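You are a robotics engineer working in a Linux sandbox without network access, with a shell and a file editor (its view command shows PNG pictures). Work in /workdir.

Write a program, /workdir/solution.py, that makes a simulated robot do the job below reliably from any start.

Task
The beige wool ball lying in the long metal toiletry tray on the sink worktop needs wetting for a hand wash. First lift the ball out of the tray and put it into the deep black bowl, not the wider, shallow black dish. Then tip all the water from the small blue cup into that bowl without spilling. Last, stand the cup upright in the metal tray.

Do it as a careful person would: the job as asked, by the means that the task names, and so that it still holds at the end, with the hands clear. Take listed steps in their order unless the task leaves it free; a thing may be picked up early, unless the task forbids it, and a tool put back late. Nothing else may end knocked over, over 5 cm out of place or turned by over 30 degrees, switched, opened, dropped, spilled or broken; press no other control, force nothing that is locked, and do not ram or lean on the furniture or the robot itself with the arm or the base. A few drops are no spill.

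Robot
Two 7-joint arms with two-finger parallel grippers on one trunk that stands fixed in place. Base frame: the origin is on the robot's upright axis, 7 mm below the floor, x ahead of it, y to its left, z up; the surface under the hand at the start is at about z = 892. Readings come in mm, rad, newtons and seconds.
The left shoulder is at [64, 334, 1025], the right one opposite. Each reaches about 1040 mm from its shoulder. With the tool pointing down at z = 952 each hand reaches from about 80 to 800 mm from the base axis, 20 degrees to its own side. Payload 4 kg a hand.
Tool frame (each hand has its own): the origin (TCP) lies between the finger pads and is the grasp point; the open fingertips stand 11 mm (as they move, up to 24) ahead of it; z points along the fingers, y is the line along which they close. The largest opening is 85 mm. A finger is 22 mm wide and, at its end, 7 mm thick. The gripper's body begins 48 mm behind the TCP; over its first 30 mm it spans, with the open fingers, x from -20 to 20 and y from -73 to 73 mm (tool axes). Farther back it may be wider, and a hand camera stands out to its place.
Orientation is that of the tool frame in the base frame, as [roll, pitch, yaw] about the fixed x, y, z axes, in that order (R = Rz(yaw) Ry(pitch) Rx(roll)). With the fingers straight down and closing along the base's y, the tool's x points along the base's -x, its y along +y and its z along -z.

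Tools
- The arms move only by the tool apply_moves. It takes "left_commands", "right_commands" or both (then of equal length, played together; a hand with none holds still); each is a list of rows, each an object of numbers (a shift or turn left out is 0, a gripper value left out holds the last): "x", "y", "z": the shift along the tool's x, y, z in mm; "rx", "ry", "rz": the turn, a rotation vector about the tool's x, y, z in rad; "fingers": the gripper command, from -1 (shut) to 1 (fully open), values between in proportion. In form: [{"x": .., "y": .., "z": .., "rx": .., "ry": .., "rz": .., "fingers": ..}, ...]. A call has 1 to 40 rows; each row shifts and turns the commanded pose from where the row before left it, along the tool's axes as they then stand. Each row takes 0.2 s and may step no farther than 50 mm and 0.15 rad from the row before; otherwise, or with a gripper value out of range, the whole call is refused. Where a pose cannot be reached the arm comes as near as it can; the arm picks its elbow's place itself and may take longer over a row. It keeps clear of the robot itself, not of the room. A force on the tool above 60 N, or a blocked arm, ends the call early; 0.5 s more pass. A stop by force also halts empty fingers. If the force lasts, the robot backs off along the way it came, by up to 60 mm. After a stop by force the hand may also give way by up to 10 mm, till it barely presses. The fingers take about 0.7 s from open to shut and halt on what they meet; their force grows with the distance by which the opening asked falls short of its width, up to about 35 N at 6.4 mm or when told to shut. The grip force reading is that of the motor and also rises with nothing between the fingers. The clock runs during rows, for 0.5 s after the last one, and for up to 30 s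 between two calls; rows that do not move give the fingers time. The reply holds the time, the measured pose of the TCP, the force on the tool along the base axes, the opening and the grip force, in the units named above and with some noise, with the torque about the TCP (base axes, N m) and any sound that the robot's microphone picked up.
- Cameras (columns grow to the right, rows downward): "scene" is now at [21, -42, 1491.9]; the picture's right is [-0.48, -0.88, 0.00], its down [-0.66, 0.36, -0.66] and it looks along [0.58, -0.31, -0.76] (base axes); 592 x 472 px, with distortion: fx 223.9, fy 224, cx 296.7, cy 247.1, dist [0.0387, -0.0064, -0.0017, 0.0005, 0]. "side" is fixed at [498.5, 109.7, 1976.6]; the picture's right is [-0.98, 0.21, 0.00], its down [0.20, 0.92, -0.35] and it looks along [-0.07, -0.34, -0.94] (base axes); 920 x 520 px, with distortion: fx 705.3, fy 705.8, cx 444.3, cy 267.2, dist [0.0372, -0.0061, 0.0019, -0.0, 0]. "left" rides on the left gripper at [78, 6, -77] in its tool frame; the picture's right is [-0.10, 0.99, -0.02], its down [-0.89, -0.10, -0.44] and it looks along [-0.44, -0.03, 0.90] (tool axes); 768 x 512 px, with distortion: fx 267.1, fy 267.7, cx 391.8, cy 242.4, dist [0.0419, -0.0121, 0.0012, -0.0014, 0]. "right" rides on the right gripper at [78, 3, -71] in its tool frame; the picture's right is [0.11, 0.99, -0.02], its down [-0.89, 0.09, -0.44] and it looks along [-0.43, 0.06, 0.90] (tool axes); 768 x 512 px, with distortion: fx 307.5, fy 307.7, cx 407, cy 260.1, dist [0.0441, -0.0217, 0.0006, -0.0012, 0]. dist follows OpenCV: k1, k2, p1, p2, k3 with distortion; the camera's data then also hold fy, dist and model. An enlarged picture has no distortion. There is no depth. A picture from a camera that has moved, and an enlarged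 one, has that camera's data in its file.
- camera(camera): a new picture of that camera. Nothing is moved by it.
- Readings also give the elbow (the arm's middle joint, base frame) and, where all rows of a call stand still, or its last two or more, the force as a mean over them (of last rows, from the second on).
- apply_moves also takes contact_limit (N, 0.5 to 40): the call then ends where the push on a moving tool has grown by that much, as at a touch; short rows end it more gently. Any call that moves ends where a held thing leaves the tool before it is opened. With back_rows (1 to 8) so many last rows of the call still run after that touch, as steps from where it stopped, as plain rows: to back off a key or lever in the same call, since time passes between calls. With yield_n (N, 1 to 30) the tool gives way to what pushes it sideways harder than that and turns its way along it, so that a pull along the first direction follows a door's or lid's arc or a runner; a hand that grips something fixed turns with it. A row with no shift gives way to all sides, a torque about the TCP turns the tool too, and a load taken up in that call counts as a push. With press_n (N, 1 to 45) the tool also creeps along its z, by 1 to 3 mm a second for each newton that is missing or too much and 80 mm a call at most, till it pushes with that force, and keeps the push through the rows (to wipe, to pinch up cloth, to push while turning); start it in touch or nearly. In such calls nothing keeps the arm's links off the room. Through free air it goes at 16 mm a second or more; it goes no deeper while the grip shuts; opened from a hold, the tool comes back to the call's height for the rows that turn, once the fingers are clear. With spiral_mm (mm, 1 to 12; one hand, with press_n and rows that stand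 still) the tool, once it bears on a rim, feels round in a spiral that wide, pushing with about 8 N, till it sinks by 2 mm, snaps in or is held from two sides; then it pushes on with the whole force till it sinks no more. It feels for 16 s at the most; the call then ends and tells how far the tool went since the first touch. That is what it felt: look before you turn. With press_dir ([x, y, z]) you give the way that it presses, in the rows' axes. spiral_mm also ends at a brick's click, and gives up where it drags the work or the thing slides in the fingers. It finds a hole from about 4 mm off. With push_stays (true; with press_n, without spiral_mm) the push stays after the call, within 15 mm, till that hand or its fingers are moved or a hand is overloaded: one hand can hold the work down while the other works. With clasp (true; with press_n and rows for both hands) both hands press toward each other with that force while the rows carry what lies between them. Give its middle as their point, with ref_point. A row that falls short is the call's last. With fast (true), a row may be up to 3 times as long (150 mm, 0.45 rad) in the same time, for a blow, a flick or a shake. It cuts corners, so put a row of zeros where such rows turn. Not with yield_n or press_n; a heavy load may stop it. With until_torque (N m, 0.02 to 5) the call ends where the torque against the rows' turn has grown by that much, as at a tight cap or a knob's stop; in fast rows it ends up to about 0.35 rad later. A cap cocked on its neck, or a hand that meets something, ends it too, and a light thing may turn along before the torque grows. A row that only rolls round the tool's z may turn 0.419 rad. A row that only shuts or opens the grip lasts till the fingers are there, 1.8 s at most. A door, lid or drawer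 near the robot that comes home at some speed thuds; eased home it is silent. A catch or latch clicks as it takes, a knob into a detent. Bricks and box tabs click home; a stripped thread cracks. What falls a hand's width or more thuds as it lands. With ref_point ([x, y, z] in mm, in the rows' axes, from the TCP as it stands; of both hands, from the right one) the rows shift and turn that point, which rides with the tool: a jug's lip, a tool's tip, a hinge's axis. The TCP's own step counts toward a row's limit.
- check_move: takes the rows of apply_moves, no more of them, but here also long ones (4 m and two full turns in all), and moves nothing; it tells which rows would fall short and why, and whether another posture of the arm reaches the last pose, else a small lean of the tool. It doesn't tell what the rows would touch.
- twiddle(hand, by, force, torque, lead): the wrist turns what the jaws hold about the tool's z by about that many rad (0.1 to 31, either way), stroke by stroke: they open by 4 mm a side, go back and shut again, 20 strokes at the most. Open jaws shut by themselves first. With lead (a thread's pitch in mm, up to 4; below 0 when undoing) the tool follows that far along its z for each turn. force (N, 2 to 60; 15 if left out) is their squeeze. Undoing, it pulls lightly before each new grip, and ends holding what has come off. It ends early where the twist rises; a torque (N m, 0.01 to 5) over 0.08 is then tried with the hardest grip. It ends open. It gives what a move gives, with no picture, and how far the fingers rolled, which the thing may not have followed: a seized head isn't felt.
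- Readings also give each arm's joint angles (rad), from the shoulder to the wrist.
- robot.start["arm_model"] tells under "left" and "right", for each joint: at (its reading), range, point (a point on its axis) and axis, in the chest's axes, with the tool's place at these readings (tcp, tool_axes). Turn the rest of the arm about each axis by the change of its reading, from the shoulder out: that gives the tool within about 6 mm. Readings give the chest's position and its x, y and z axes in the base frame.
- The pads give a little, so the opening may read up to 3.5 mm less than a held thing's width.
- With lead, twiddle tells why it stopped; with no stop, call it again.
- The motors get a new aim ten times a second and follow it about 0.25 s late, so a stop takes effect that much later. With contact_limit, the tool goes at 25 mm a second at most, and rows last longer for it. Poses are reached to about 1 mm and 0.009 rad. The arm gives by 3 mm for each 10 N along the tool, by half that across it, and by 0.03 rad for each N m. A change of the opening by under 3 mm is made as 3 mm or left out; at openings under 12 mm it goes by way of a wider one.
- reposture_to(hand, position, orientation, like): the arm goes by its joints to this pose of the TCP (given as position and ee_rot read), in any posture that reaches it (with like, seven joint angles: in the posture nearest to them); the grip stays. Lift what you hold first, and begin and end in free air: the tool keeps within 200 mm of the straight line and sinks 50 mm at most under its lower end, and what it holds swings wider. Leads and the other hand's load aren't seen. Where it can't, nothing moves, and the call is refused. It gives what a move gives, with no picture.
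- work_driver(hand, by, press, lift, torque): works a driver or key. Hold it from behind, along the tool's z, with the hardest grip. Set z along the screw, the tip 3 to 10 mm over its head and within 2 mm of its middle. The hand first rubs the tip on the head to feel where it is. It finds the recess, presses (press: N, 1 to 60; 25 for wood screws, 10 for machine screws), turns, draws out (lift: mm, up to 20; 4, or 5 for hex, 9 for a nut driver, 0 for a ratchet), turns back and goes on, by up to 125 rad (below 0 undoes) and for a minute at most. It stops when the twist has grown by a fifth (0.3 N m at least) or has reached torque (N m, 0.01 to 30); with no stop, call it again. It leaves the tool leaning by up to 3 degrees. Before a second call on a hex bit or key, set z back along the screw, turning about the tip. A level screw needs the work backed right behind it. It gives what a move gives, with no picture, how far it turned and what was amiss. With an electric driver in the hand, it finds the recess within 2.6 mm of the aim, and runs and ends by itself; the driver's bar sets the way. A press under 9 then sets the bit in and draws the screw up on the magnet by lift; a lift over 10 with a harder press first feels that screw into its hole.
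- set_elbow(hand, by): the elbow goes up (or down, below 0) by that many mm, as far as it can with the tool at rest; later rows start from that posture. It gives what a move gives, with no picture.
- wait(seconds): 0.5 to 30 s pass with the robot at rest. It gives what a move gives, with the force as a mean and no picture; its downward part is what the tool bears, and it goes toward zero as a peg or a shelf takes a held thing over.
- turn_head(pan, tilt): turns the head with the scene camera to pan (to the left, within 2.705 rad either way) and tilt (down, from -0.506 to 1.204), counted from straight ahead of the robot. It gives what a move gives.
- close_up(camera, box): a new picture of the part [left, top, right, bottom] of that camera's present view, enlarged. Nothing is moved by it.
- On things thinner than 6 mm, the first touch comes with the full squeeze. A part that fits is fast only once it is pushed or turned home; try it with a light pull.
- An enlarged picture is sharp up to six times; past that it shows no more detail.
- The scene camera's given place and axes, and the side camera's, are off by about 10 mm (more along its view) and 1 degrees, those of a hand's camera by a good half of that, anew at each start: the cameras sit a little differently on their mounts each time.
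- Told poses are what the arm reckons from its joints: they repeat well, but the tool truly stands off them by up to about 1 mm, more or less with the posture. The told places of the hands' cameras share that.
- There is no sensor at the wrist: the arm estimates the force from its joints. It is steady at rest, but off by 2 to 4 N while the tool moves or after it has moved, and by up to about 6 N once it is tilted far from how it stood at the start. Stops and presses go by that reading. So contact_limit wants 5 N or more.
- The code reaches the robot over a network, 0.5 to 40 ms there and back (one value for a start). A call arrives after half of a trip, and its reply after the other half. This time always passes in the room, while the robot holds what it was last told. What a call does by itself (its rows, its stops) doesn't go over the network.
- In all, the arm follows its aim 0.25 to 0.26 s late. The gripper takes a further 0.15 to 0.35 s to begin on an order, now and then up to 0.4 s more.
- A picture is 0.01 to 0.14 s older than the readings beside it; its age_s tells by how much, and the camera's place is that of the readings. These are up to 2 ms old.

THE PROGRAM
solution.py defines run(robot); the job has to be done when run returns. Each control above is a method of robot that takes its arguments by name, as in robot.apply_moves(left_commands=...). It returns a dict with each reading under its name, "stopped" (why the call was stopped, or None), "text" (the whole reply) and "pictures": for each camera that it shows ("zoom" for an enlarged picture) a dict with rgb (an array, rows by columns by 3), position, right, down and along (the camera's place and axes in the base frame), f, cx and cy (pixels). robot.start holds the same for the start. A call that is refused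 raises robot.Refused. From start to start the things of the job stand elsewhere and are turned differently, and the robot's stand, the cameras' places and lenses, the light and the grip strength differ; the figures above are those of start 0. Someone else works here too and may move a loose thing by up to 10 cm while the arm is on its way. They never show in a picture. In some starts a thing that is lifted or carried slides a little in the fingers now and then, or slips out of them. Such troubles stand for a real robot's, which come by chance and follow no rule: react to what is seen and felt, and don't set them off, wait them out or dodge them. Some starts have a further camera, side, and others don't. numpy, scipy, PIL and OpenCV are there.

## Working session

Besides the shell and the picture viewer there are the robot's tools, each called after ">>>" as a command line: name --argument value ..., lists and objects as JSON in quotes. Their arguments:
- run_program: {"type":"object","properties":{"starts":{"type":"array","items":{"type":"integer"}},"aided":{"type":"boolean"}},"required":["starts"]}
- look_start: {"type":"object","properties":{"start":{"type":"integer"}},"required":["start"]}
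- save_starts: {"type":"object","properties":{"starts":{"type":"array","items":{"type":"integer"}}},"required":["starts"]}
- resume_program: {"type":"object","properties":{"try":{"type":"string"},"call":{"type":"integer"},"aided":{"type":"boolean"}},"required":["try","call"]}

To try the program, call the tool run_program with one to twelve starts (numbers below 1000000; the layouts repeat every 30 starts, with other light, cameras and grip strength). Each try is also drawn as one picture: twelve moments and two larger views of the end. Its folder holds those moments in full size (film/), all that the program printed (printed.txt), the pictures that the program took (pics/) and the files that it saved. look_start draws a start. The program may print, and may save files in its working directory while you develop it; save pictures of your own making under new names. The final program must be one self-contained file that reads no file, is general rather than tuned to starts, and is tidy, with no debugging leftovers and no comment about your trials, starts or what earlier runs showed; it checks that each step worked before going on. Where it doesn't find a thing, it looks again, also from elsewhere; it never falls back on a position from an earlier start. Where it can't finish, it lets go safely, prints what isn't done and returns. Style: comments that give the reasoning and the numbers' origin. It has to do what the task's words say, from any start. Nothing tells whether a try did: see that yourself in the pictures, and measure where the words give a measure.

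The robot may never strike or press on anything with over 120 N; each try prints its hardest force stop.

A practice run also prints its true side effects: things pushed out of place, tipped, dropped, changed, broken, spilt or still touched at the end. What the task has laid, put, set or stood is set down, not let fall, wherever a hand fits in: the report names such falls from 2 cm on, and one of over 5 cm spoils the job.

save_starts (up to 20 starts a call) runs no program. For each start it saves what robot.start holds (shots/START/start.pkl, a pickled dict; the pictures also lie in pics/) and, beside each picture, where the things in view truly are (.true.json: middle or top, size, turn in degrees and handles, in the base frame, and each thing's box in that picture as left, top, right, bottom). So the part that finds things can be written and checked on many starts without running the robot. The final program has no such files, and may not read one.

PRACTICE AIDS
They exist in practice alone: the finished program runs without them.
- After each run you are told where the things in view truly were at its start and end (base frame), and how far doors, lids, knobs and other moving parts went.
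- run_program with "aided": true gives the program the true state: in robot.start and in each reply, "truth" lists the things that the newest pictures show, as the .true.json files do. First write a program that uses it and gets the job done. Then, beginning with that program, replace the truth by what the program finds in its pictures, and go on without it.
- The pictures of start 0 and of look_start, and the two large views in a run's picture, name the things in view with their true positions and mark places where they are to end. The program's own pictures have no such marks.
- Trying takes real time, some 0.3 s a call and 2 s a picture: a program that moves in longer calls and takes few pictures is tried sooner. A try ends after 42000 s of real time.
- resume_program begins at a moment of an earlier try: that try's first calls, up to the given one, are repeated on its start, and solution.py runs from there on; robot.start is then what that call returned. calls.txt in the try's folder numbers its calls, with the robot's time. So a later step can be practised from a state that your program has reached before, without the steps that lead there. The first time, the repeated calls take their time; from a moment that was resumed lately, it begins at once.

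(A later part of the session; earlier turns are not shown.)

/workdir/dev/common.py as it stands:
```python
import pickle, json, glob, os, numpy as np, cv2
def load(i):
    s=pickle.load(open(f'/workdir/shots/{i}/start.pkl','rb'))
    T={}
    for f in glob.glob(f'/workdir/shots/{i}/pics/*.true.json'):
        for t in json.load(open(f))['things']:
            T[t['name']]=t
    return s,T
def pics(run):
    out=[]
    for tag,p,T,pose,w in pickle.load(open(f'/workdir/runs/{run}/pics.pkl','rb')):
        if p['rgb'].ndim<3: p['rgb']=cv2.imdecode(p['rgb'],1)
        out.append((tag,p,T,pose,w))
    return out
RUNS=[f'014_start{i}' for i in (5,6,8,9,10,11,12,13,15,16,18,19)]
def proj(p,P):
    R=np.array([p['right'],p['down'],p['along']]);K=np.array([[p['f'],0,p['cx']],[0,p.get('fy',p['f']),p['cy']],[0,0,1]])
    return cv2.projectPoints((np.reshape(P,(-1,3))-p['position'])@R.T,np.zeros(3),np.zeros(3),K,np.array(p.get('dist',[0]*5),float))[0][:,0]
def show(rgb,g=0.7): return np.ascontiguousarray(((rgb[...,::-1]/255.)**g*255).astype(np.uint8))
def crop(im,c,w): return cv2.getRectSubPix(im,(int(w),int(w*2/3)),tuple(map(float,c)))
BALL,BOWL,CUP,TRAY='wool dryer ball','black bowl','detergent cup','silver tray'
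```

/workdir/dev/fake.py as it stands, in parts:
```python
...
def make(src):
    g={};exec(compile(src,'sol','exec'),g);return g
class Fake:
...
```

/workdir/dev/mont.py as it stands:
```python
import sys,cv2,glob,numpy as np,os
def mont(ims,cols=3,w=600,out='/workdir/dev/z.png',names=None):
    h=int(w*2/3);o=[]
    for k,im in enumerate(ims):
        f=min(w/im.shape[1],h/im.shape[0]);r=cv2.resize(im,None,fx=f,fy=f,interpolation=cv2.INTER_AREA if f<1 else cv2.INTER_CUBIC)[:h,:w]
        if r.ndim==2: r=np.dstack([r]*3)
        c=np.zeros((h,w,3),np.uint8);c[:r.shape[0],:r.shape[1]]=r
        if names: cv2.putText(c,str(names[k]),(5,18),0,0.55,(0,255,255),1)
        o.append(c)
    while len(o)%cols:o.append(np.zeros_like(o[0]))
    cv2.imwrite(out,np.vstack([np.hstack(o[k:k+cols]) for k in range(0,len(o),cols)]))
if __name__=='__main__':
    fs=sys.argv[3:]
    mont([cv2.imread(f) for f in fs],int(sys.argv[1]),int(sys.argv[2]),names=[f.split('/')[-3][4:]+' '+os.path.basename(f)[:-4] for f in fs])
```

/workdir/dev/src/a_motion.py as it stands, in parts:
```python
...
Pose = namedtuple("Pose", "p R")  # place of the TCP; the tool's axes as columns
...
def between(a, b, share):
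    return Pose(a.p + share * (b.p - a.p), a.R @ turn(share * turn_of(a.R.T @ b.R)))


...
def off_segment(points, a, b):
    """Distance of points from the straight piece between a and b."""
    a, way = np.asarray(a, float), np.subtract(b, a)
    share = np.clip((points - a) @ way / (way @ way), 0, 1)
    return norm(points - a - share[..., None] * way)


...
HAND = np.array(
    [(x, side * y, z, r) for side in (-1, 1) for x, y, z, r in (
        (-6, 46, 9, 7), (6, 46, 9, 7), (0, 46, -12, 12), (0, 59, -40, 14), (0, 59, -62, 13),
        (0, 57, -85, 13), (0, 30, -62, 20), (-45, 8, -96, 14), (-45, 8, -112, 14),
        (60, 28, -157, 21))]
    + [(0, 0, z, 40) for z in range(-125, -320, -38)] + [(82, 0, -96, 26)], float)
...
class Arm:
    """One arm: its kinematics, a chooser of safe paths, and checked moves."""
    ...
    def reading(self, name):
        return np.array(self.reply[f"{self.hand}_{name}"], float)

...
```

>>> run_program --starts '[8,38,68,98,128,158,6,36,66,96,126,156]' --aided true

```text
start 8: the program ran to its end; ended at 76 s after 39 calls; force stops 0; side effects: detergent cup is still touched; something was spilt; picture: runs/020_start8/film.png
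truly, at the start (base frame, mm): wool dryer ball middle [873.0, -67.0, 1013.0], turned 66.0 degrees; black bowl middle [563.0, -138.0, 1018.0], turned -174.0 degrees; detergent cup middle [347.0, -124.0, 989.0], turned 165.0 degrees; silver tray middle [896.0, -143.0, 982.0], turned -173.0 degrees; hair dryer cord middle [397.0, -284.0, 999.0]; hair drawer middle [491.0, -201.0, 835.0], slid to 0.0 (shut 0.0, open 393.0); hair dryer stand middle [749.0, -241.0, 1273.0], turned -174.0 degrees; faucet spout middle [806.0, 329.0, 1080.0], turned to 0.0 degrees (shut -40.0, open 40.0)
truly, at the end (base frame, mm): wool dryer ball middle [873.0, -67.0, 1013.0], turned 66.0 degrees; black bowl middle [563.0, -138.0, 1018.0], turned -174.0 degrees; detergent cup middle [434.0, -64.0, 1175.0], turned 151.0 degrees; silver tray middle [896.0, -143.0, 982.0], turned -173.0 degrees; hair dryer cord middle [397.0, -284.0, 999.0]; hair drawer middle [491.0, -201.0, 835.0], slid to 0.0 (shut 0.0, open 393.0); hair dryer stand middle [749.0, -241.0, 1273.0], turned -174.0 degrees
truly, parts that move: hair drawer slides from 0 (shut) to 393 (open) mm: 0 at the start, 0 to 0 on the way, 0 at the end; faucet spout turns from -40 (shut) to 40 (open) degrees: 0 at the start, 0 to 0 on the way, 0 at the end
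noball=1 23.9 [-30. -51.  41. 227.] 0

start 38: the program ran to its end; ended at 102 s after 59 calls; force stops 0; side effects: detergent cup is still touched; picture: runs/020_start38/film.png
truly, at the start (base frame, mm): wool dryer ball middle [873.0, -67.0, 1013.0], turned 66.0 degrees; black bowl middle [563.0, -138.0, 1018.0], turned -174.0 degrees; detergent cup middle [347.0, -124.0, 989.0], turned 165.0 degrees; silver tray middle [896.0, -143.0, 982.0], turned -173.0 degrees; hair dryer cord middle [397.0, -284.0, 999.0]; hair drawer middle [491.0, -201.0, 835.0], slid to 0.0 (shut 0.0, open 393.0); hair dryer stand middle [749.0, -241.0, 1273.0], turned -174.0 degrees; faucet spout middle [806.0, 329.0, 1080.0], turned to 0.0 degrees (shut -40.0, open 40.0)
truly, at the end (base frame, mm): wool dryer ball middle [585.0, -160.0, 1014.0], turned 34.0 degrees; black bowl middle [565.0, -139.0, 1018.0], turned -173.0 degrees; detergent cup middle [420.0, -139.0, 1175.0], turned -145.0 degrees; silver tray middle [896.0, -143.0, 982.0], turned -173.0 degrees; hair dryer cord middle [397.0, -284.0, 999.0]; hair drawer middle [491.0, -201.0, 835.0], slid to 0.0 (shut 0.0, open 393.0); hair dryer stand middle [749.0, -241.0, 1273.0], turned -174.0 degrees
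truly, parts that move: hair drawer slides from 0 (shut) to 393 (open) mm: 0 at the start, 0 to 0 on the way, 0 at the end; faucet spout turns from -40 (shut) to 40 (open) degrees: 0 at the start, 0 to 0 on the way, 0 at the end; cold tap turns from 0 (shut) to 120 (open) degrees: 0 at the start, 0 to 0 on the way, 0 at the end
touch in bowl [-0.82  1.32  2.5 ] stopped in row 5 (right hand): the force on the tool changed by as much as was asked; the commanded pose now lies on the row's line, as far along as the tool got
off=0.43 tilts=() 24.5 [  0. -17.  29.  37.] 0

start 68: the program ran to its end; ended at 91 s after 56 calls; force stops 0; side effects: detergent cup is still touched; picture: runs/020_start68/film.png
truly, at the start (base frame, mm): wool dryer ball middle [873.0, -67.0, 1013.0], turned 66.0 degrees; black bowl middle [563.0, -138.0, 1018.0], turned -174.0 degrees; detergent cup middle [347.0, -124.0, 989.0], turned 165.0 degrees; silver tray middle [896.0, -143.0, 982.0], turned -173.0 degrees; hair dryer cord middle [397.0, -284.0, 999.0]; hair drawer middle [491.0, -201.0, 835.0], slid to 0.0 (shut 0.0, open 393.0); hair dryer stand middle [749.0, -241.0, 1273.0], turned -174.0 degrees; faucet spout middle [806.0, 329.0, 1080.0], turned to 0.0 degrees (shut -40.0, open 40.0)
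truly, at the end (base frame, mm): wool dryer ball middle [570.0, -150.0, 1014.0], turned 32.0 degrees; black bowl middle [565.0, -140.0, 1018.0], turned -173.0 degrees; detergent cup middle [425.0, -102.0, 1175.0], turned -159.0 degrees; silver tray middle [896.0, -143.0, 982.0], turned -173.0 degrees; hair dryer cord middle [397.0, -284.0, 999.0]; hair drawer middle [491.0, -201.0, 835.0], slid to 0.0 (shut 0.0, open 393.0); hair dryer stand middle [749.0, -241.0, 1273.0], turned -174.0 degrees
truly, parts that move: hair drawer slides from 0 (shut) to 393 (open) mm: 0 at the start, 0 to 0 on the way, 0 at the end; faucet spout turns from -40 (shut) to 40 (open) degrees: 0 at the start, 0 to 0 on the way, 0 at the end; cold tap turns from 0 (shut) to 120 (open) degrees: 0 at the start, 0 to 0 on the way, 0 at the end
off=0.43 tilts=() pace=45 wall=55 14.4 [-15.   7.  49.  12.] 30

start 98: the program ran to its end; ended at 91 s after 56 calls; force stops 0; side effects: detergent cup is still touched; picture: runs/020_start98/film.png
truly, at the start (base frame, mm): wool dryer ball middle [873.0, -67.0, 1013.0], turned 66.0 degrees; black bowl middle [563.0, -138.0, 1018.0], turned -174.0 degrees; detergent cup middle [347.0, -124.0, 989.0], turned 165.0 degrees; silver tray middle [896.0, -143.0, 982.0], turned -173.0 degrees; hair dryer cord middle [397.0, -284.0, 999.0]; hair drawer middle [491.0, -201.0, 835.0], slid to 0.0 (shut 0.0, open 393.0); hair dryer stand middle [749.0, -241.0, 1273.0], turned -174.0 degrees; faucet spout middle [806.0, 329.0, 1080.0], turned to 0.0 degrees (shut -40.0, open 40.0)
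truly, at the end (base frame, mm): wool dryer ball middle [578.0, -153.0, 1014.0], turned 33.0 degrees; black bowl middle [563.0, -138.0, 1018.0], turned -174.0 degrees; detergent cup middle [418.0, -138.0, 1175.0], turned -154.0 degrees; silver tray middle [896.0, -143.0, 982.0], turned -173.0 degrees; hair dryer cord middle [397.0, -284.0, 999.0]; hair drawer middle [491.0, -201.0, 835.0], slid to 0.0 (shut 0.0, open 393.0); hair dryer stand middle [749.0, -241.0, 1273.0], turned -174.0 degrees
truly, parts that move: hair drawer slides from 0 (shut) to 393 (open) mm: 0 at the start, 0 to 0 on the way, 0 at the end; faucet spout turns from -40 (shut) to 40 (open) degrees: 0 at the start, 0 to 0 on the way, 0 at the end; cold tap turns from 0 (shut) to 120 (open) degrees: 0 at the start, 0 to 0 on the way, 0 at the end
pace=45 14.9 [  0. -16.  29.  34.] 0

start 128: the program ran to its end; ended at 90 s after 56 calls; force stops 0; side effects: detergent cup is still touched; picture: runs/020_start128/film.png
truly, at the start (base frame, mm): wool dryer ball middle [873.0, -67.0, 1013.0], turned 66.0 degrees; black bowl middle [563.0, -138.0, 1018.0], turned -174.0 degrees; detergent cup middle [347.0, -124.0, 989.0], turned 165.0 degrees; silver tray middle [896.0, -143.0, 982.0], turned -173.0 degrees; hair dryer cord middle [397.0, -284.0, 999.0]; hair drawer middle [491.0, -201.0, 835.0], slid to 0.0 (shut 0.0, open 393.0); hair dryer stand middle [749.0, -241.0, 1273.0], turned -174.0 degrees; faucet spout middle [806.0, 329.0, 1080.0], turned to 0.0 degrees (shut -40.0, open 40.0)
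truly, at the end (base frame, mm): wool dryer ball middle [578.0, -154.0, 1014.0], turned 30.0 degrees; black bowl middle [563.0, -138.0, 1018.0], turned -174.0 degrees; detergent cup middle [417.0, -138.0, 1174.0], turned -155.0 degrees; silver tray middle [896.0, -143.0, 982.0], turned -173.0 degrees; hair dryer cord middle [397.0, -284.0, 999.0]; hair drawer middle [491.0, -201.0, 835.0], slid to 0.0 (shut 0.0, open 393.0); hair dryer stand middle [749.0, -241.0, 1273.0], turned -174.0 degrees
truly, parts that move: hair drawer slides from 0 (shut) to 393 (open) mm: 0 at the start, 0 to 0 on the way, 0 at the end; faucet spout turns from -40 (shut) to 40 (open) degrees: 0 at the start, 0 to 0 on the way, 0 at the end; cold tap turns from 0 (shut) to 120 (open) degrees: 0 at the start, 0 to 0 on the way, 0 at the end
pace=120 12.5 [  0. -17.  29.  35.] 0

start 158: the program crashed; ended at 23 s after 17 calls; force stops 0; side effects: hair dryer cord was pushed out of place; hair dryer cord is still touched; picture: runs/020_start158/film.png
truly, at the start (base frame, mm): wool dryer ball middle [873.0, -67.0, 1013.0], turned 66.0 degrees; black bowl middle [563.0, -138.0, 1018.0], turned -174.0 degrees; detergent cup middle [347.0, -124.0, 989.0], turned 165.0 degrees; silver tray middle [896.0, -143.0, 982.0], turned -173.0 degrees; hair dryer cord middle [409.0, -282.0, 999.0]; hair dryer stand middle [749.0, -241.0, 1273.0], turned -174.0 degrees; hair drawer middle [491.0, -201.0, 835.0], slid to 0.0 (shut 0.0, open 393.0); hair oil bottle middle [891.0, -175.0, 1054.0], turned -103.0 degrees; hand cream tube middle [914.0, -236.0, 1079.0], turned -118.0 degrees; faucet spout middle [806.0, 329.0, 1080.0], turned to 0.0 degrees (shut -40.0, open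 40.0)
truly, at the end (base frame, mm): wool dryer ball middle [873.0, -67.0, 1013.0], turned 66.0 degrees; black bowl middle [563.0, -138.0, 1018.0], turned -174.0 degrees; detergent cup middle [347.0, -124.0, 989.0], turned 165.0 degrees; silver tray middle [896.0, -143.0, 982.0], turned -173.0 degrees; hair oil bottle middle [891.0, -175.0, 1054.0], turned -103.0 degrees; hair dryer stand middle [729.0, -205.0, 1273.0], turned 126.0 degrees; hand cream tube middle [914.0, -236.0, 1079.0], turned -118.0 degrees; hair dryer cord middle [507.0, -110.0, 1101.0]; cold tap middle [875.0, 277.0, 1017.0], turned to 0.0 degrees (shut 0.0, open 120.0); faucet spout middle [806.0, 329.0, 1080.0], turned to 0.0 degrees (shut -40.0, open 40.0)
truly, parts that move: hair drawer slides from 0 (shut) to 393 (open) mm: 0 at the start, 0 to 0 on the way, 0 at the end; faucet spout turns from -40 (shut) to 40 (open) degrees: 0 at the start, 0 to 0 on the way, 0 at the end; cold tap turns from 0 (shut) to 120 (open) degrees: 0 at the start, 0 to 0 on the way, 0 at the end
ball1    moved hair dryer stand [749.0, -241.0, 1273.0] [745.0, -229.0, 1273.0] tilt 0 rel [  61.2  182.5 -125.8]
TROUBLE the arm fell short of its aim
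trouble    moved hair dryer stand [745.0, -229.0, 1273.0] [729.0, -204.0, 1273.0] tilt 0 rel [  74.1  168.2 -188.5]
Traceback (most recent call last):
  File "solution.py", line 262, in run
    try: j.work()
         ~~~~~~^^
  File "solution.py", line 336, in work
    path=self.approach('ball',ball,[1,2],40);g=path[-1];self.picktilt=np.degrees(np.arccos(-g.R[2,2]))
  File "solution.py", line 310, in approach
    arm.follow(path[a:b],pace);self.look(f'{opts.__name__}{i+1}')
    ~~~~~~~~~~^^^^^^^^^^^^^^^^
  File "solution.py", line 229, in follow
    raise Trouble("the arm fell short of its aim")
<run_path>.Trouble: the arm fell short of its aim

During handling of the above exception, another exception occurred:

Traceback (most recent call last):
  File "solution.py", line 263, in run
    except Trouble as e: print('TROUBLE',e);j.look('trouble');j.arm.fingers(OPEN);j.arm.follow([shifted(j.arm.pose,40,60)]);j.look('trouble2')
                                                                                  ~~~~~~~~~~~~^^^^^^^^^^^^^^^^^^^^^^^^^^^^^
  File "solution.py", line 229, in follow
    raise Trouble("the arm fell short of its aim")
<run_path>.Trouble: the arm fell short of its aim

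start 6: the program ran to its end; ended at 94 s after 56 calls; force stops 0; side effects: detergent cup is still touched; picture: runs/020_start6/film.png
truly, at the start (base frame, mm): wool dryer ball middle [937.0, -70.0, 1014.0], turned 0.0 degrees; black bowl middle [575.0, -333.0, 1019.0], turned 15.0 degrees; detergent cup middle [398.0, -146.0, 990.0], turned -118.0 degrees; silver tray middle [946.0, -166.0, 984.0], turned -171.0 degrees; hair dryer cord middle [452.0, -302.0, 1000.0]; hair drawer middle [546.0, -220.0, 836.0], slid to 0.0 (shut 0.0, open 393.0); hair dryer stand middle [804.0, -262.0, 1274.0], turned -174.0 degrees
truly, at the end (base frame, mm): wool dryer ball middle [577.0, -323.0, 1016.0], turned -79.0 degrees; black bowl middle [575.0, -333.0, 1019.0], turned 15.0 degrees; detergent cup middle [536.0, -192.0, 1179.0], turned -147.0 degrees; silver tray middle [946.0, -166.0, 984.0], turned -171.0 degrees; hair dryer cord middle [451.0, -323.0, 1001.0]; hair dryer stand middle [804.0, -262.0, 1274.0], turned -174.0 degrees; hair drawer middle [546.0, -220.0, 836.0], slid to 0.0 (shut 0.0, open 393.0); hair oil bottle middle [943.0, -199.0, 1051.0], turned -101.0 degrees
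truly, parts that move: hair drawer slides from 0 (shut) to 393 (open) mm: 0 at the start, 0 to 0 on the way, 0 at the end; cold tap turns from 0 (shut) to 120 (open) degrees: 0 at the start, 0 to 0 on the way, 0 at the end; faucet spout turns from -40 (shut) to 40 (open) degrees: 0 at the start, 0 to 0 on the way, 0 at the end; washing machine power button slides from 0 (shut) to 4 (open) mm: -0 at the start, -0 to -0 on the way, -0 at the end
touch in bowl [-0.97  0.45  3.7 ] stopped in row 5 (right hand): the force on the tool changed by as much as was asked; the commanded pose now lies on the row's line, as far along as the tool got
off=0.0 pace=45 14.1 [-75.  -9.  30.  19.] 30

start 36: the program ran to its end; ended at 65 s after 48 calls; force stops 0; side effects: none; picture: runs/020_start36/film.png
truly, at the start (base frame, mm): wool dryer ball middle [937.0, -70.0, 1014.0], turned 0.0 degrees; black bowl middle [575.0, -333.0, 1019.0], turned 15.0 degrees; detergent cup middle [398.0, -146.0, 990.0], turned -118.0 degrees; silver tray middle [946.0, -166.0, 984.0], turned -171.0 degrees; hair dryer cord middle [452.0, -302.0, 1000.0]; hair drawer middle [546.0, -220.0, 836.0], slid to 0.0 (shut 0.0, open 393.0); hair dryer stand middle [804.0, -262.0, 1274.0], turned -174.0 degrees
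truly, at the end (base frame, mm): wool dryer ball middle [584.0, -364.0, 1015.0], turned -73.0 degrees; black bowl middle [575.0, -335.0, 1019.0], turned 15.0 degrees; detergent cup middle [400.0, -146.0, 990.0], turned -118.0 degrees; silver tray middle [946.0, -166.0, 984.0], turned -171.0 degrees; hair dryer cord middle [450.0, -326.0, 1001.0]; hair drawer middle [546.0, -220.0, 836.0], slid to 0.0 (shut 0.0, open 393.0)
truly, parts that move: hair drawer slides from 0 (shut) to 393 (open) mm: 0 at the start, 0 to 0 on the way, 0 at the end; cold tap turns from 0 (shut) to 120 (open) degrees: 0 at the start, 0 to 0 on the way, 0 at the end; faucet spout turns from -40 (shut) to 40 (open) degrees: 0 at the start, 0 to 0 on the way, 0 at the end
TROUBLE a move was stopped: stopped in row 5 (right hand): the held thing left the tool; the commanded pose is now the measured one
trouble    moved detergent cup [397.0, -146.0, 1014.0] [400.0, -146.0, 990.0] tilt 0 rel [-62.9  -1.9  51.6]

start 66: the program ran to its end; ended at 95 s after 56 calls; force stops 0; side effects: detergent cup is still touched; picture: runs/020_start66/film.png
truly, at the start (base frame, mm): wool dryer ball middle [937.0, -70.0, 1014.0], turned 0.0 degrees; black bowl middle [575.0, -333.0, 1019.0], turned 15.0 degrees; detergent cup middle [398.0, -146.0, 990.0], turned -118.0 degrees; silver tray middle [946.0, -166.0, 984.0], turned -171.0 degrees; hair dryer cord middle [452.0, -302.0, 1000.0]; hair drawer middle [546.0, -220.0, 836.0], slid to 0.0 (shut 0.0, open 393.0); hair dryer stand middle [804.0, -262.0, 1274.0], turned -174.0 degrees
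truly, at the end (base frame, mm): wool dryer ball middle [587.0, -367.0, 1015.0], turned -75.0 degrees; black bowl middle [576.0, -337.0, 1019.0], turned 15.0 degrees; detergent cup middle [503.0, -212.0, 1176.0], turned -128.0 degrees; silver tray middle [946.0, -166.0, 984.0], turned -171.0 degrees; hair dryer cord middle [449.0, -328.0, 999.0]; hair dryer stand middle [804.0, -262.0, 1274.0], turned -174.0 degrees; hair drawer middle [546.0, -220.0, 836.0], slid to 0.0 (shut 0.0, open 393.0)
truly, parts that move: hair drawer slides from 0 (shut) to 393 (open) mm: 0 at the start, 0 to 0 on the way, 0 at the end; cold tap turns from 0 (shut) to 120 (open) degrees: 0 at the start, 0 to 0 on the way, 0 at the end; faucet spout turns from -40 (shut) to 40 (open) degrees: 0 at the start, 0 to 0 on the way, 0 at the end; washing machine power button slides from 0 (shut) to 4 (open) mm: -0 at the start, -0 to -0 on the way, -0 at the end
ball_in    moved black bowl [575.0, -333.0, 1019.0] [576.0, -337.0, 1019.0] tilt 0 rel [-31.3   0.3 -15.2]
off=0.43 tilts=() pace=45 wall=55 13.7 [-60.   5.  45.   7.] 0

start 96: the program ran to its end; ended at 91 s after 56 calls; force stops 0; side effects: detergent cup is still touched; picture: runs/020_start96/film.png
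truly, at the start (base frame, mm): wool dryer ball middle [937.0, -70.0, 1014.0], turned 0.0 degrees; black bowl middle [575.0, -333.0, 1019.0], turned 15.0 degrees; detergent cup middle [398.0, -146.0, 990.0], turned -118.0 degrees; silver tray middle [946.0, -166.0, 984.0], turned -171.0 degrees; hair dryer cord middle [452.0, -302.0, 1000.0]; hair drawer middle [546.0, -220.0, 836.0], slid to 0.0 (shut 0.0, open 393.0); hair dryer stand middle [804.0, -262.0, 1274.0], turned -174.0 degrees
truly, at the end (base frame, mm): wool dryer ball middle [588.0, -367.0, 1016.0], turned -76.0 degrees; black bowl middle [575.0, -333.0, 1019.0], turned 15.0 degrees; detergent cup middle [537.0, -193.0, 1176.0], turned -143.0 degrees; silver tray middle [946.0, -166.0, 984.0], turned -171.0 degrees; hair dryer cord middle [440.0, -317.0, 991.0]; hair dryer stand middle [804.0, -262.0, 1274.0], turned -174.0 degrees; hair drawer middle [546.0, -220.0, 836.0], slid to 0.0 (shut 0.0, open 393.0); hair oil bottle middle [943.0, -199.0, 1051.0], turned -101.0 degrees
truly, parts that move: hair drawer slides from 0 (shut) to 393 (open) mm: 0 at the start, 0 to 0 on the way, 0 at the end; cold tap turns from 0 (shut) to 120 (open) degrees: 0 at the start, 0 to 0 on the way, 0 at the end; faucet spout turns from -40 (shut) to 40 (open) degrees: 0 at the start, 0 to 0 on the way, 0 at the end
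pace=45 13.7 [-75.  -2.  33.  12.] 30

start 126: the program ran to its end; ended at 93 s after 56 calls; force stops 0; side effects: detergent cup is still touched; picture: runs/020_start126/film.png
truly, at the start (base frame, mm): wool dryer ball middle [937.0, -70.0, 1014.0], turned 0.0 degrees; black bowl middle [575.0, -333.0, 1019.0], turned 15.0 degrees; detergent cup middle [398.0, -146.0, 990.0], turned -118.0 degrees; silver tray middle [946.0, -166.0, 984.0], turned -171.0 degrees; hair dryer cord middle [452.0, -302.0, 1000.0]; hair drawer middle [546.0, -220.0, 836.0], slid to 0.0 (shut 0.0, open 393.0); hair dryer stand middle [804.0, -262.0, 1274.0], turned -174.0 degrees
truly, at the end (base frame, mm): wool dryer ball middle [587.0, -368.0, 1016.0], turned -79.0 degrees; black bowl middle [575.0, -333.0, 1019.0], turned 15.0 degrees; detergent cup middle [472.0, -230.0, 1176.0], turned -113.0 degrees; silver tray middle [946.0, -166.0, 984.0], turned -171.0 degrees; hair dryer cord middle [446.0, -322.0, 996.0]; hair dryer stand middle [804.0, -262.0, 1274.0], turned -174.0 degrees; hair drawer middle [546.0, -220.0, 836.0], slid to 0.0 (shut 0.0, open 393.0)
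truly, parts that move: hair drawer slides from 0 (shut) to 393 (open) mm: 0 at the start, 0 to 0 on the way, 0 at the end; cold tap turns from 0 (shut) to 120 (open) degrees: 0 at the start, 0 to 0 on the way, 0 at the end; faucet spout turns from -40 (shut) to 40 (open) degrees: 0 at the start, 0 to 0 on the way, 0 at the end; washing machine power button slides from 0 (shut) to 4 (open) mm: -0 at the start, -0 to -0 on the way, -0 at the end
pace=120 11.9 [-45.  -9.  38.  25.] 30

start 156: the program ran to its end; ended at 92 s after 56 calls; force stops 0; side effects: detergent cup is still touched; picture: runs/020_start156/film.png
truly, at the start (base frame, mm): wool dryer ball middle [937.0, -70.0, 1014.0], turned 0.0 degrees; black bowl middle [575.0, -333.0, 1019.0], turned 15.0 degrees; detergent cup middle [398.0, -146.0, 990.0], turned -118.0 degrees; silver tray middle [946.0, -166.0, 984.0], turned -171.0 degrees; hair dryer cord middle [452.0, -302.0, 1000.0]; hair drawer middle [546.0, -220.0, 836.0], slid to 0.0 (shut 0.0, open 393.0); hair dryer stand middle [804.0, -262.0, 1274.0], turned -174.0 degrees
truly, at the end (base frame, mm): wool dryer ball middle [556.0, -310.0, 1015.0], turned -49.0 degrees; black bowl middle [575.0, -333.0, 1019.0], turned 15.0 degrees; detergent cup middle [537.0, -192.0, 1179.0], turned -147.0 degrees; silver tray middle [946.0, -166.0, 984.0], turned -171.0 degrees; hair dryer cord middle [451.0, -324.0, 1000.0]; hair dryer stand middle [804.0, -262.0, 1274.0], turned -174.0 degrees; hair drawer middle [546.0, -220.0, 836.0], slid to 0.0 (shut 0.0, open 393.0); hair oil bottle middle [943.0, -199.0, 1051.0], turned -101.0 degrees
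truly, parts that move: hair drawer slides from 0 (shut) to 393 (open) mm: 0 at the start, 0 to 0 on the way, 0 at the end; cold tap turns from 0 (shut) to 120 (open) degrees: 0 at the start, 0 to 0 on the way, 0 at the end; faucet spout turns from -40 (shut) to 40 (open) degrees: 0 at the start, 0 to 0 on the way, 0 at the end; washing machine power button slides from 0 (shut) to 4 (open) mm: -0 at the start, -0 to -0 on the way, -0 at the end
sides=(180,) tilts=(5, 10, 15) off=0.36 pace=45 14.0 [-75. -16.  34.  36.] 57
```

```bash
cd /workdir/dev; python3 - <<'E'
from common import *
from mont import mont
ims=[];n=[]
for i in (8, 38, 68, 98, 128, 6, 66, 96, 126, 156):
    for tag,p,T,pose,w in pics(f'020_start{i}'):
        if tag in('poured','poured3'):
            ims.append(crop(show(p['rgb']),proj(p,T[BOWL]['centre'])[0]-[0,15],250));n.append(f'{i} '+tag)
mont(ims,4,420,names=n)
E
for d in ../runs/020*; do echo -n "${d:12} $(stat -c %y $d/printed.txt | cut -c12-16); "; done
```

```text
start126 23:00; start128 23:02; start156 23:03; start158 22:43; start36 22:45; start38 23:16; start6 23:02; start66 23:02; start68 23:05; start8 23:09; start96 23:03; start98 23:04; 
```

View /workdir/dev/z.png

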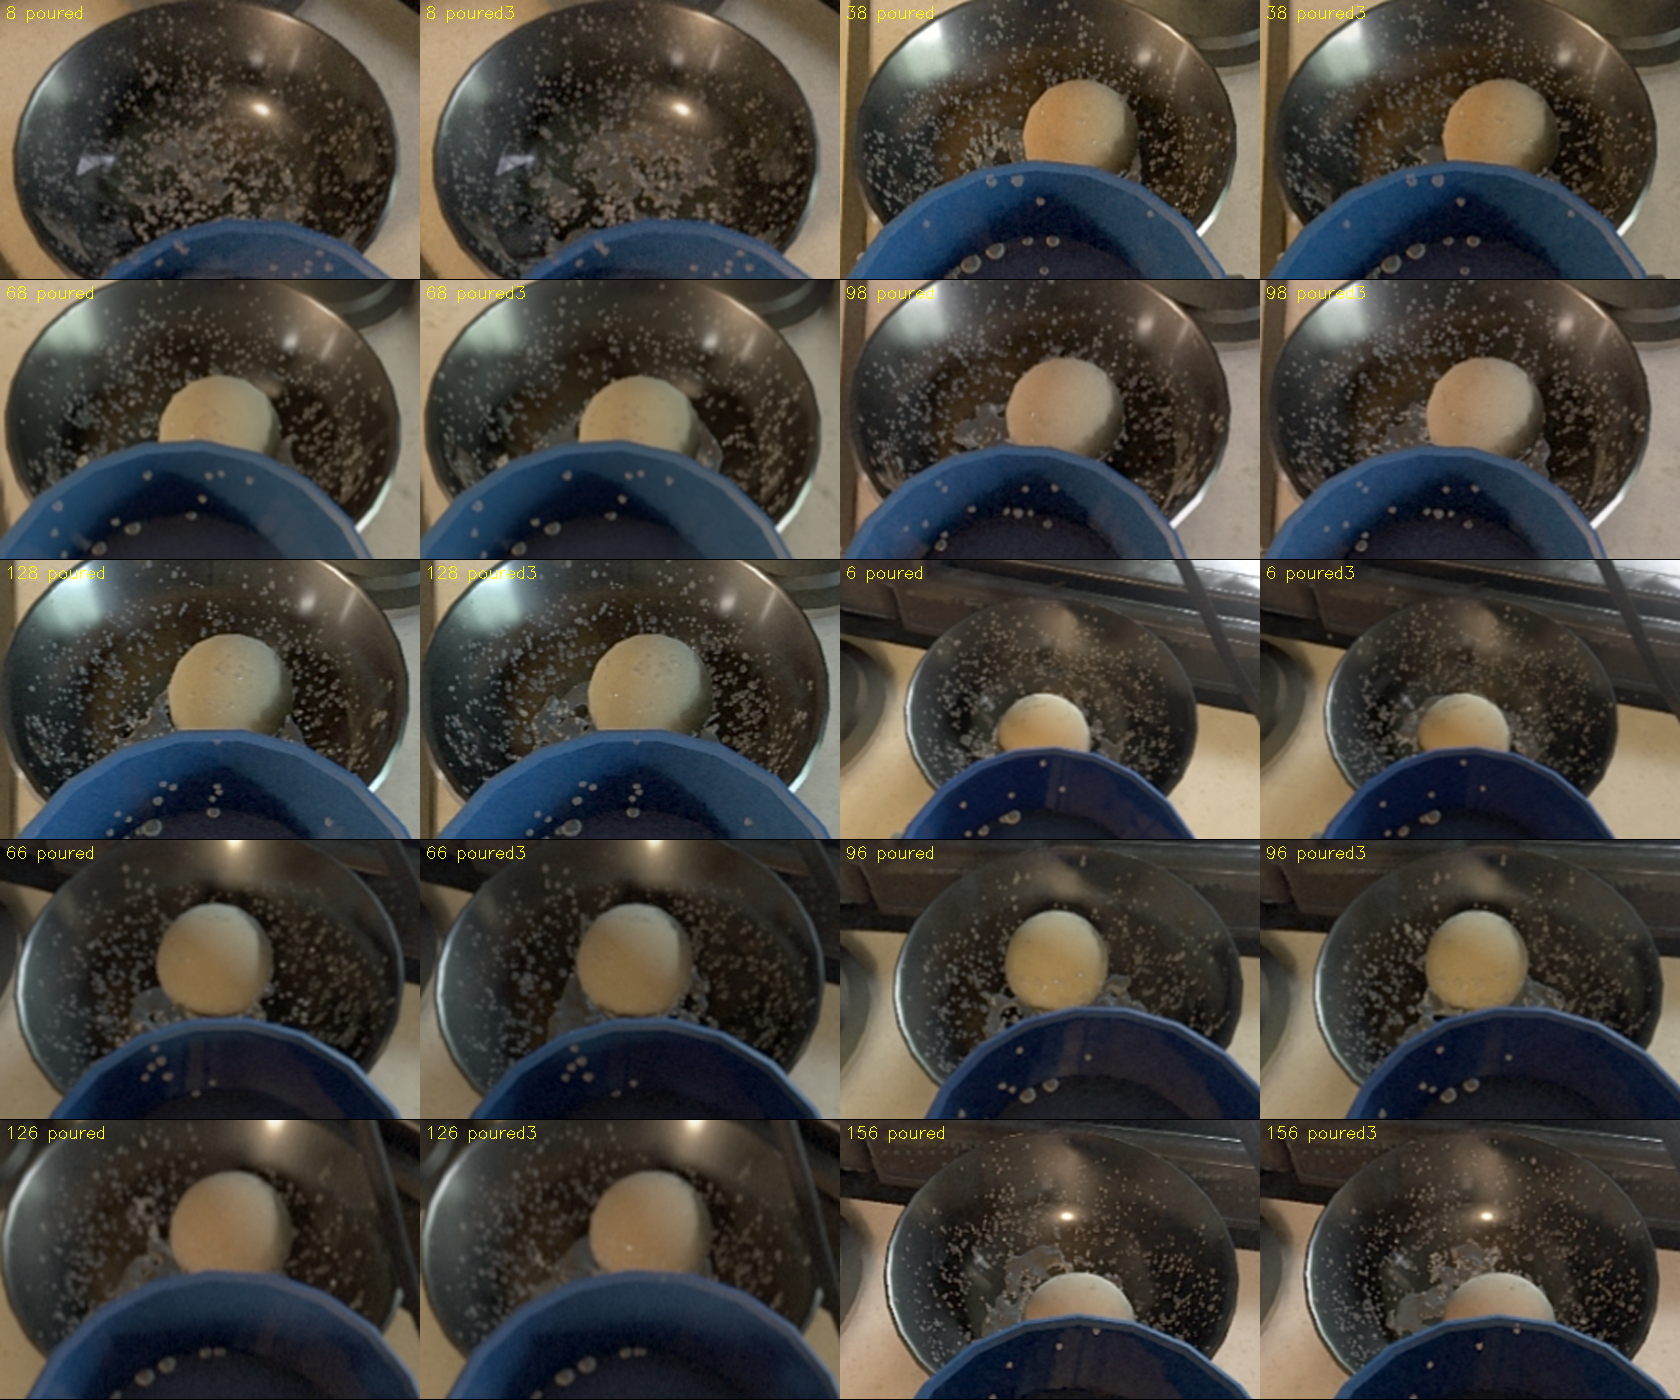

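View /workdir/runs/020_start158/film.png

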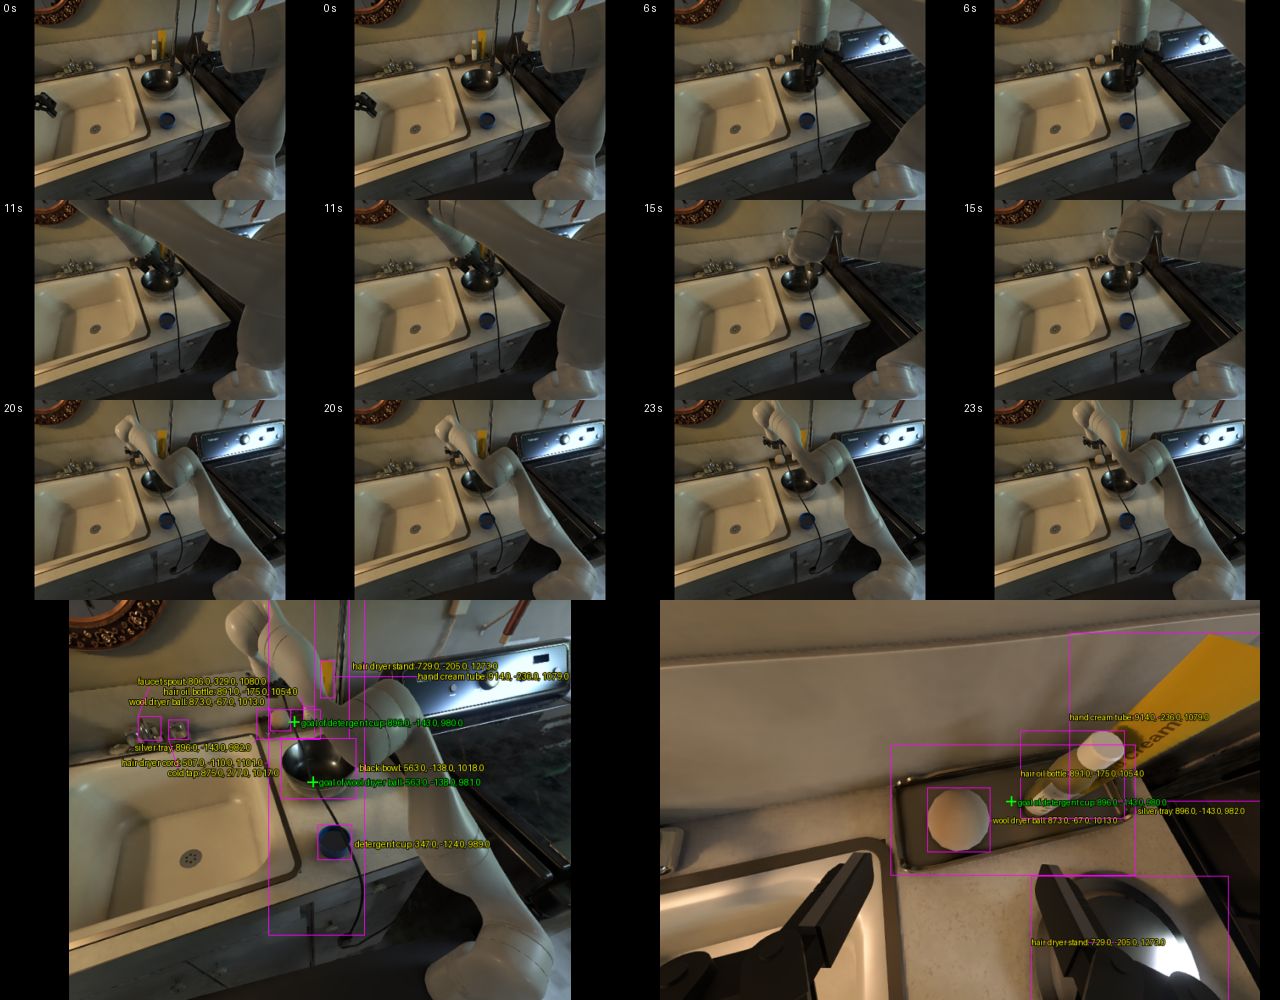

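>>> save_starts --starts '[32,62,92,42,72,102,48,78,108,106,93,30,31,34,35,37,40,43,45,49]'

```text
shots/32: start.pkl, pics/000_scene.true.json, pics/000_right.true.json, pics/000_left.true.json, pics/000_side.true.json
shots/62: start.pkl, pics/000_scene.true.json, pics/000_right.true.json, pics/000_left.true.json, pics/000_side.true.json
shots/92: start.pkl, pics/000_scene.true.json, pics/000_right.true.json, pics/000_left.true.json, pics/000_side.true.json
shots/42: start.pkl, pics/000_scene.true.json, pics/000_right.true.json, pics/000_left.true.json, pics/000_side.true.json
shots/72: start.pkl, pics/000_scene.true.json, pics/000_right.true.json, pics/000_left.true.json, pics/000_side.true.json
shots/102: start.pkl, pics/000_scene.true.json, pics/000_right.true.json, pics/000_left.true.json, pics/000_side.true.json
shots/48: start.pkl, pics/000_scene.true.json, pics/000_right.true.json, pics/000_left.true.json, pics/000_side.true.json
shots/78: start.pkl, pics/000_scene.true.json, pics/000_right.true.json, pics/000_left.true.json, pics/000_side.true.json
shots/108: start.pkl, pics/000_scene.true.json, pics/000_right.true.json, pics/000_left.true.json, pics/000_side.true.json
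shots/106: start.pkl, pics/000_scene.true.json, pics/000_right.true.json, pics/000_left.true.json, pics/000_side.true.json
shots/93: start.pkl, pics/000_scene.true.json, pics/000_right.true.json, pics/000_left.true.json, pics/000_side.true.json
shots/30: start.pkl, pics/000_scene.true.json, pics/000_right.true.json, pics/000_left.true.json, pics/000_side.true.json
shots/31: start.pkl, pics/000_scene.true.json, pics/000_right.true.json, pics/000_left.true.json, pics/000_side.true.json
shots/34: start.pkl, pics/000_scene.true.json, pics/000_right.true.json, pics/000_left.true.json, pics/000_side.true.json
shots/35: start.pkl, pics/000_scene.true.json, pics/000_right.true.json, pics/000_left.true.json, pics/000_side.true.json
shots/37: start.pkl, pics/000_scene.true.json, pics/000_right.true.json, pics/000_left.true.json, pics/000_side.true.json
shots/40: start.pkl, pics/000_scene.true.json, pics/000_right.true.json, pics/000_left.true.json, pics/000_side.true.json
shots/43: start.pkl, pics/000_scene.true.json, pics/000_right.true.json, pics/000_left.true.json, pics/000_side.true.json
shots/45: start.pkl, pics/000_scene.true.json, pics/000_right.true.json, pics/000_left.true.json, pics/000_side.true.json
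shots/49: start.pkl, pics/000_scene.true.json, pics/000_right.true.json, pics/000_left.true.json, pics/000_side.true.json
```

```bash
cd /workdir/dev; cat >> common.py <<'E'
SHOTS=sorted(int(d) for d in os.listdir('/workdir/shots'))
def cordline(T):
    c=np.array(T['hair dryer cord']['corners']);top=T[BOWL]['foot_top_z'][0]
    return c[np.argmin(np.abs(c[:,2]-top+45))],c[np.argmax(c[:,2])]
E
python3 - <<'E'
from fake import *
g=make(open('src/a_motion.py').read())
globals().update({k:v for k,v in g.items() if not k.startswith('__')})
np.set_printoptions(precision=0,suppress=True,linewidth=200)
seen=set()
for i in SHOTS:
    r=Fake(g,i);a=Arm(r,'right');P=a.pose;A,B=cordline(r.T)
    key=(i%30,tuple((P.p/10).round()))
    if key in seen: continue
    seen.add(key)
    def room(path): return min((off_segment(q.p+HAND[:,:3]@q.R.T,A,B)-HAND[:,3]-3).min() for u,v in zip(path,path[1:]) for q in [between(u,v,s) for s in np.linspace(0,1,20)])
    d=(B-A);side=P.p[1]-(A[1]+(P.p[0]-A[0])*d[1]/d[0])
    up=Pose(np.array([300,P.p[1],1240]),P.R)
    r0=room([P,P])
    if r0<90: print(i,i%30,P.p,np.degrees(a.reading('ee_rot')),'side %.0f'%side,'room0 %.0f'%r0,'upback %.0f'%room([P,up]),'then left %.0f'%room([up,Pose(np.array([330,-130,1230]),P.R)]),len(r.T['hair dryer cord']['corners']))
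print(len(seen),[i for i in SHOTS if 'side' not in load(i)[0]['pictures']])
E
```

```text
2 2 [ 373. -336. 1129.] [ 180.    0. -180.] side -20 room0 58 upback 58 then left 163 4
3 3 [ 374. -336. 1129.] [180.   0. 180.] side 34 room0 42 upback 42 then left 166 4
6 6 [ 374. -336. 1129.] [-180.    0.  180.] side -45 room0 57 upback 57 then left 170 4
8 8 [ 374. -336. 1129.] [-180.    0. -180.] side -56 room0 15 upback 15 then left 126 4
9 9 [ 499. -335. 1129.] [-180.    0.  180.] side 71 room0 13 upback -8 then left 88 4
10 10 [ 355. -411. 1210.] [ 180.   -0. -180.] side -25 room0 90 upback 90 then left 135 4
12 12 [ 499. -336. 1129.] [-180.    0.  180.] side 89 room0 30 upback -1 then left 117 4
16 16 [ 374. -335. 1130.] [ 180.    0. -180.] side 77 room0 40 upback 40 then left 152 4
18 18 [ 374. -335. 1130.] [ 180.    0. -180.] side 61 room0 13 upback 13 then left 130 4
34 4 [ 344. -420. 1216.] [-180.    0. -180.] side -15 room0 87 upback 87 then left 126 4
39 9 [ 374. -335. 1129.] [ 180.    0. -180.] side 36 room0 -8 upback -8 then left 77 4
40 10 [ 357. -409. 1182.] [180.   0. 180.] side -23 room0 73 upback 73 then left 135 4
42 12 [ 373. -336. 1129.] [-180.    0. -180.] side 58 room0 4 upback 4 then left 117 4
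48 18 [ 373. -335. 1129.] [180.  -0. 180.] side 60 room0 13 upback 13 then left 131 4
63 3 [ 498. -336. 1130.] [ 180.    0. -180.] side 58 room0 -14 upback -15 then left 167 4
66 6 [ 373. -334. 1130.] [-180.    0. -180.] side -45 room0 59 upback 59 then left 169 4
128 8 [ 374. -335. 1129.] [-180.    0.  180.] side -55 room0 15 upback 15 then left 126 4
158 8 [ 499. -335. 1129.] [-180.    0.  180.] side -34 room0 -8 upback -15 then left 125 4
36 []
```

```bash
cd /workdir/dev; cat >> common.py <<'E'
RUNS+=[f'020_start{i}' for i in (38,68,98,128,36,66,96,126,156)]
E
python3 - <<'E'
from common import *
from mont import mont
ims=[];n=[]
for r in RUNS[:4]+RUNS[12:14]:
    for tag,p,T,pose,w in pics(r):
        if tag=='s3':
            print(r,(pose[1].T@(p['position']-pose[0])).round(1),(pose[1].T@p['along']).round(2),p['f'])
            for s in (-1,1):
                im=cv2.resize(show(p['rgb'],.55),None,fx=3,fy=3,interpolation=cv2.INTER_CUBIC)
                P=lambda v:proj(p,pose[0]+np.array(v,float)*[1,s,1]@pose[1].T)*3+1
                for line in ([(-11,42.5,-26),(-11,42.5,11),(11,42.5,11),(11,49.5,11),(11,49.5,-26)],[(11,42.5,11),(11,42.5,-26)]):
                    cv2.polylines(im,[P(line).round().astype(int)],False,(0,255,0),1)
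                ims.append(cv2.getRectSubPix(im,(780,520),tuple(P([(0,46,-8)])[0])));n.append(r[4:])
mont(ims,4,480,names=n)
E
```

```text
014_start5 [ 83.5   0.3 -78.2] [-0.42  0.02  0.91] 302.1
014_start6 [ 82.5  -4.4 -77. ] [-0.36  0.01  0.93] 241.6
014_start8 [ 82.3  -3.2 -74.9] [-0.41  0.06  0.91] 310.3
014_start9 [ 77.7   2.1 -74.2] [-0.43 -0.02  0.9 ] 293.8
020_start38 [ 75.5   5.9 -74.6] [-0.48  0.04  0.88] 307.0
020_start68 [ 77.7   0.2 -74.8] [-0.43  0.04  0.9 ] 324.8
```

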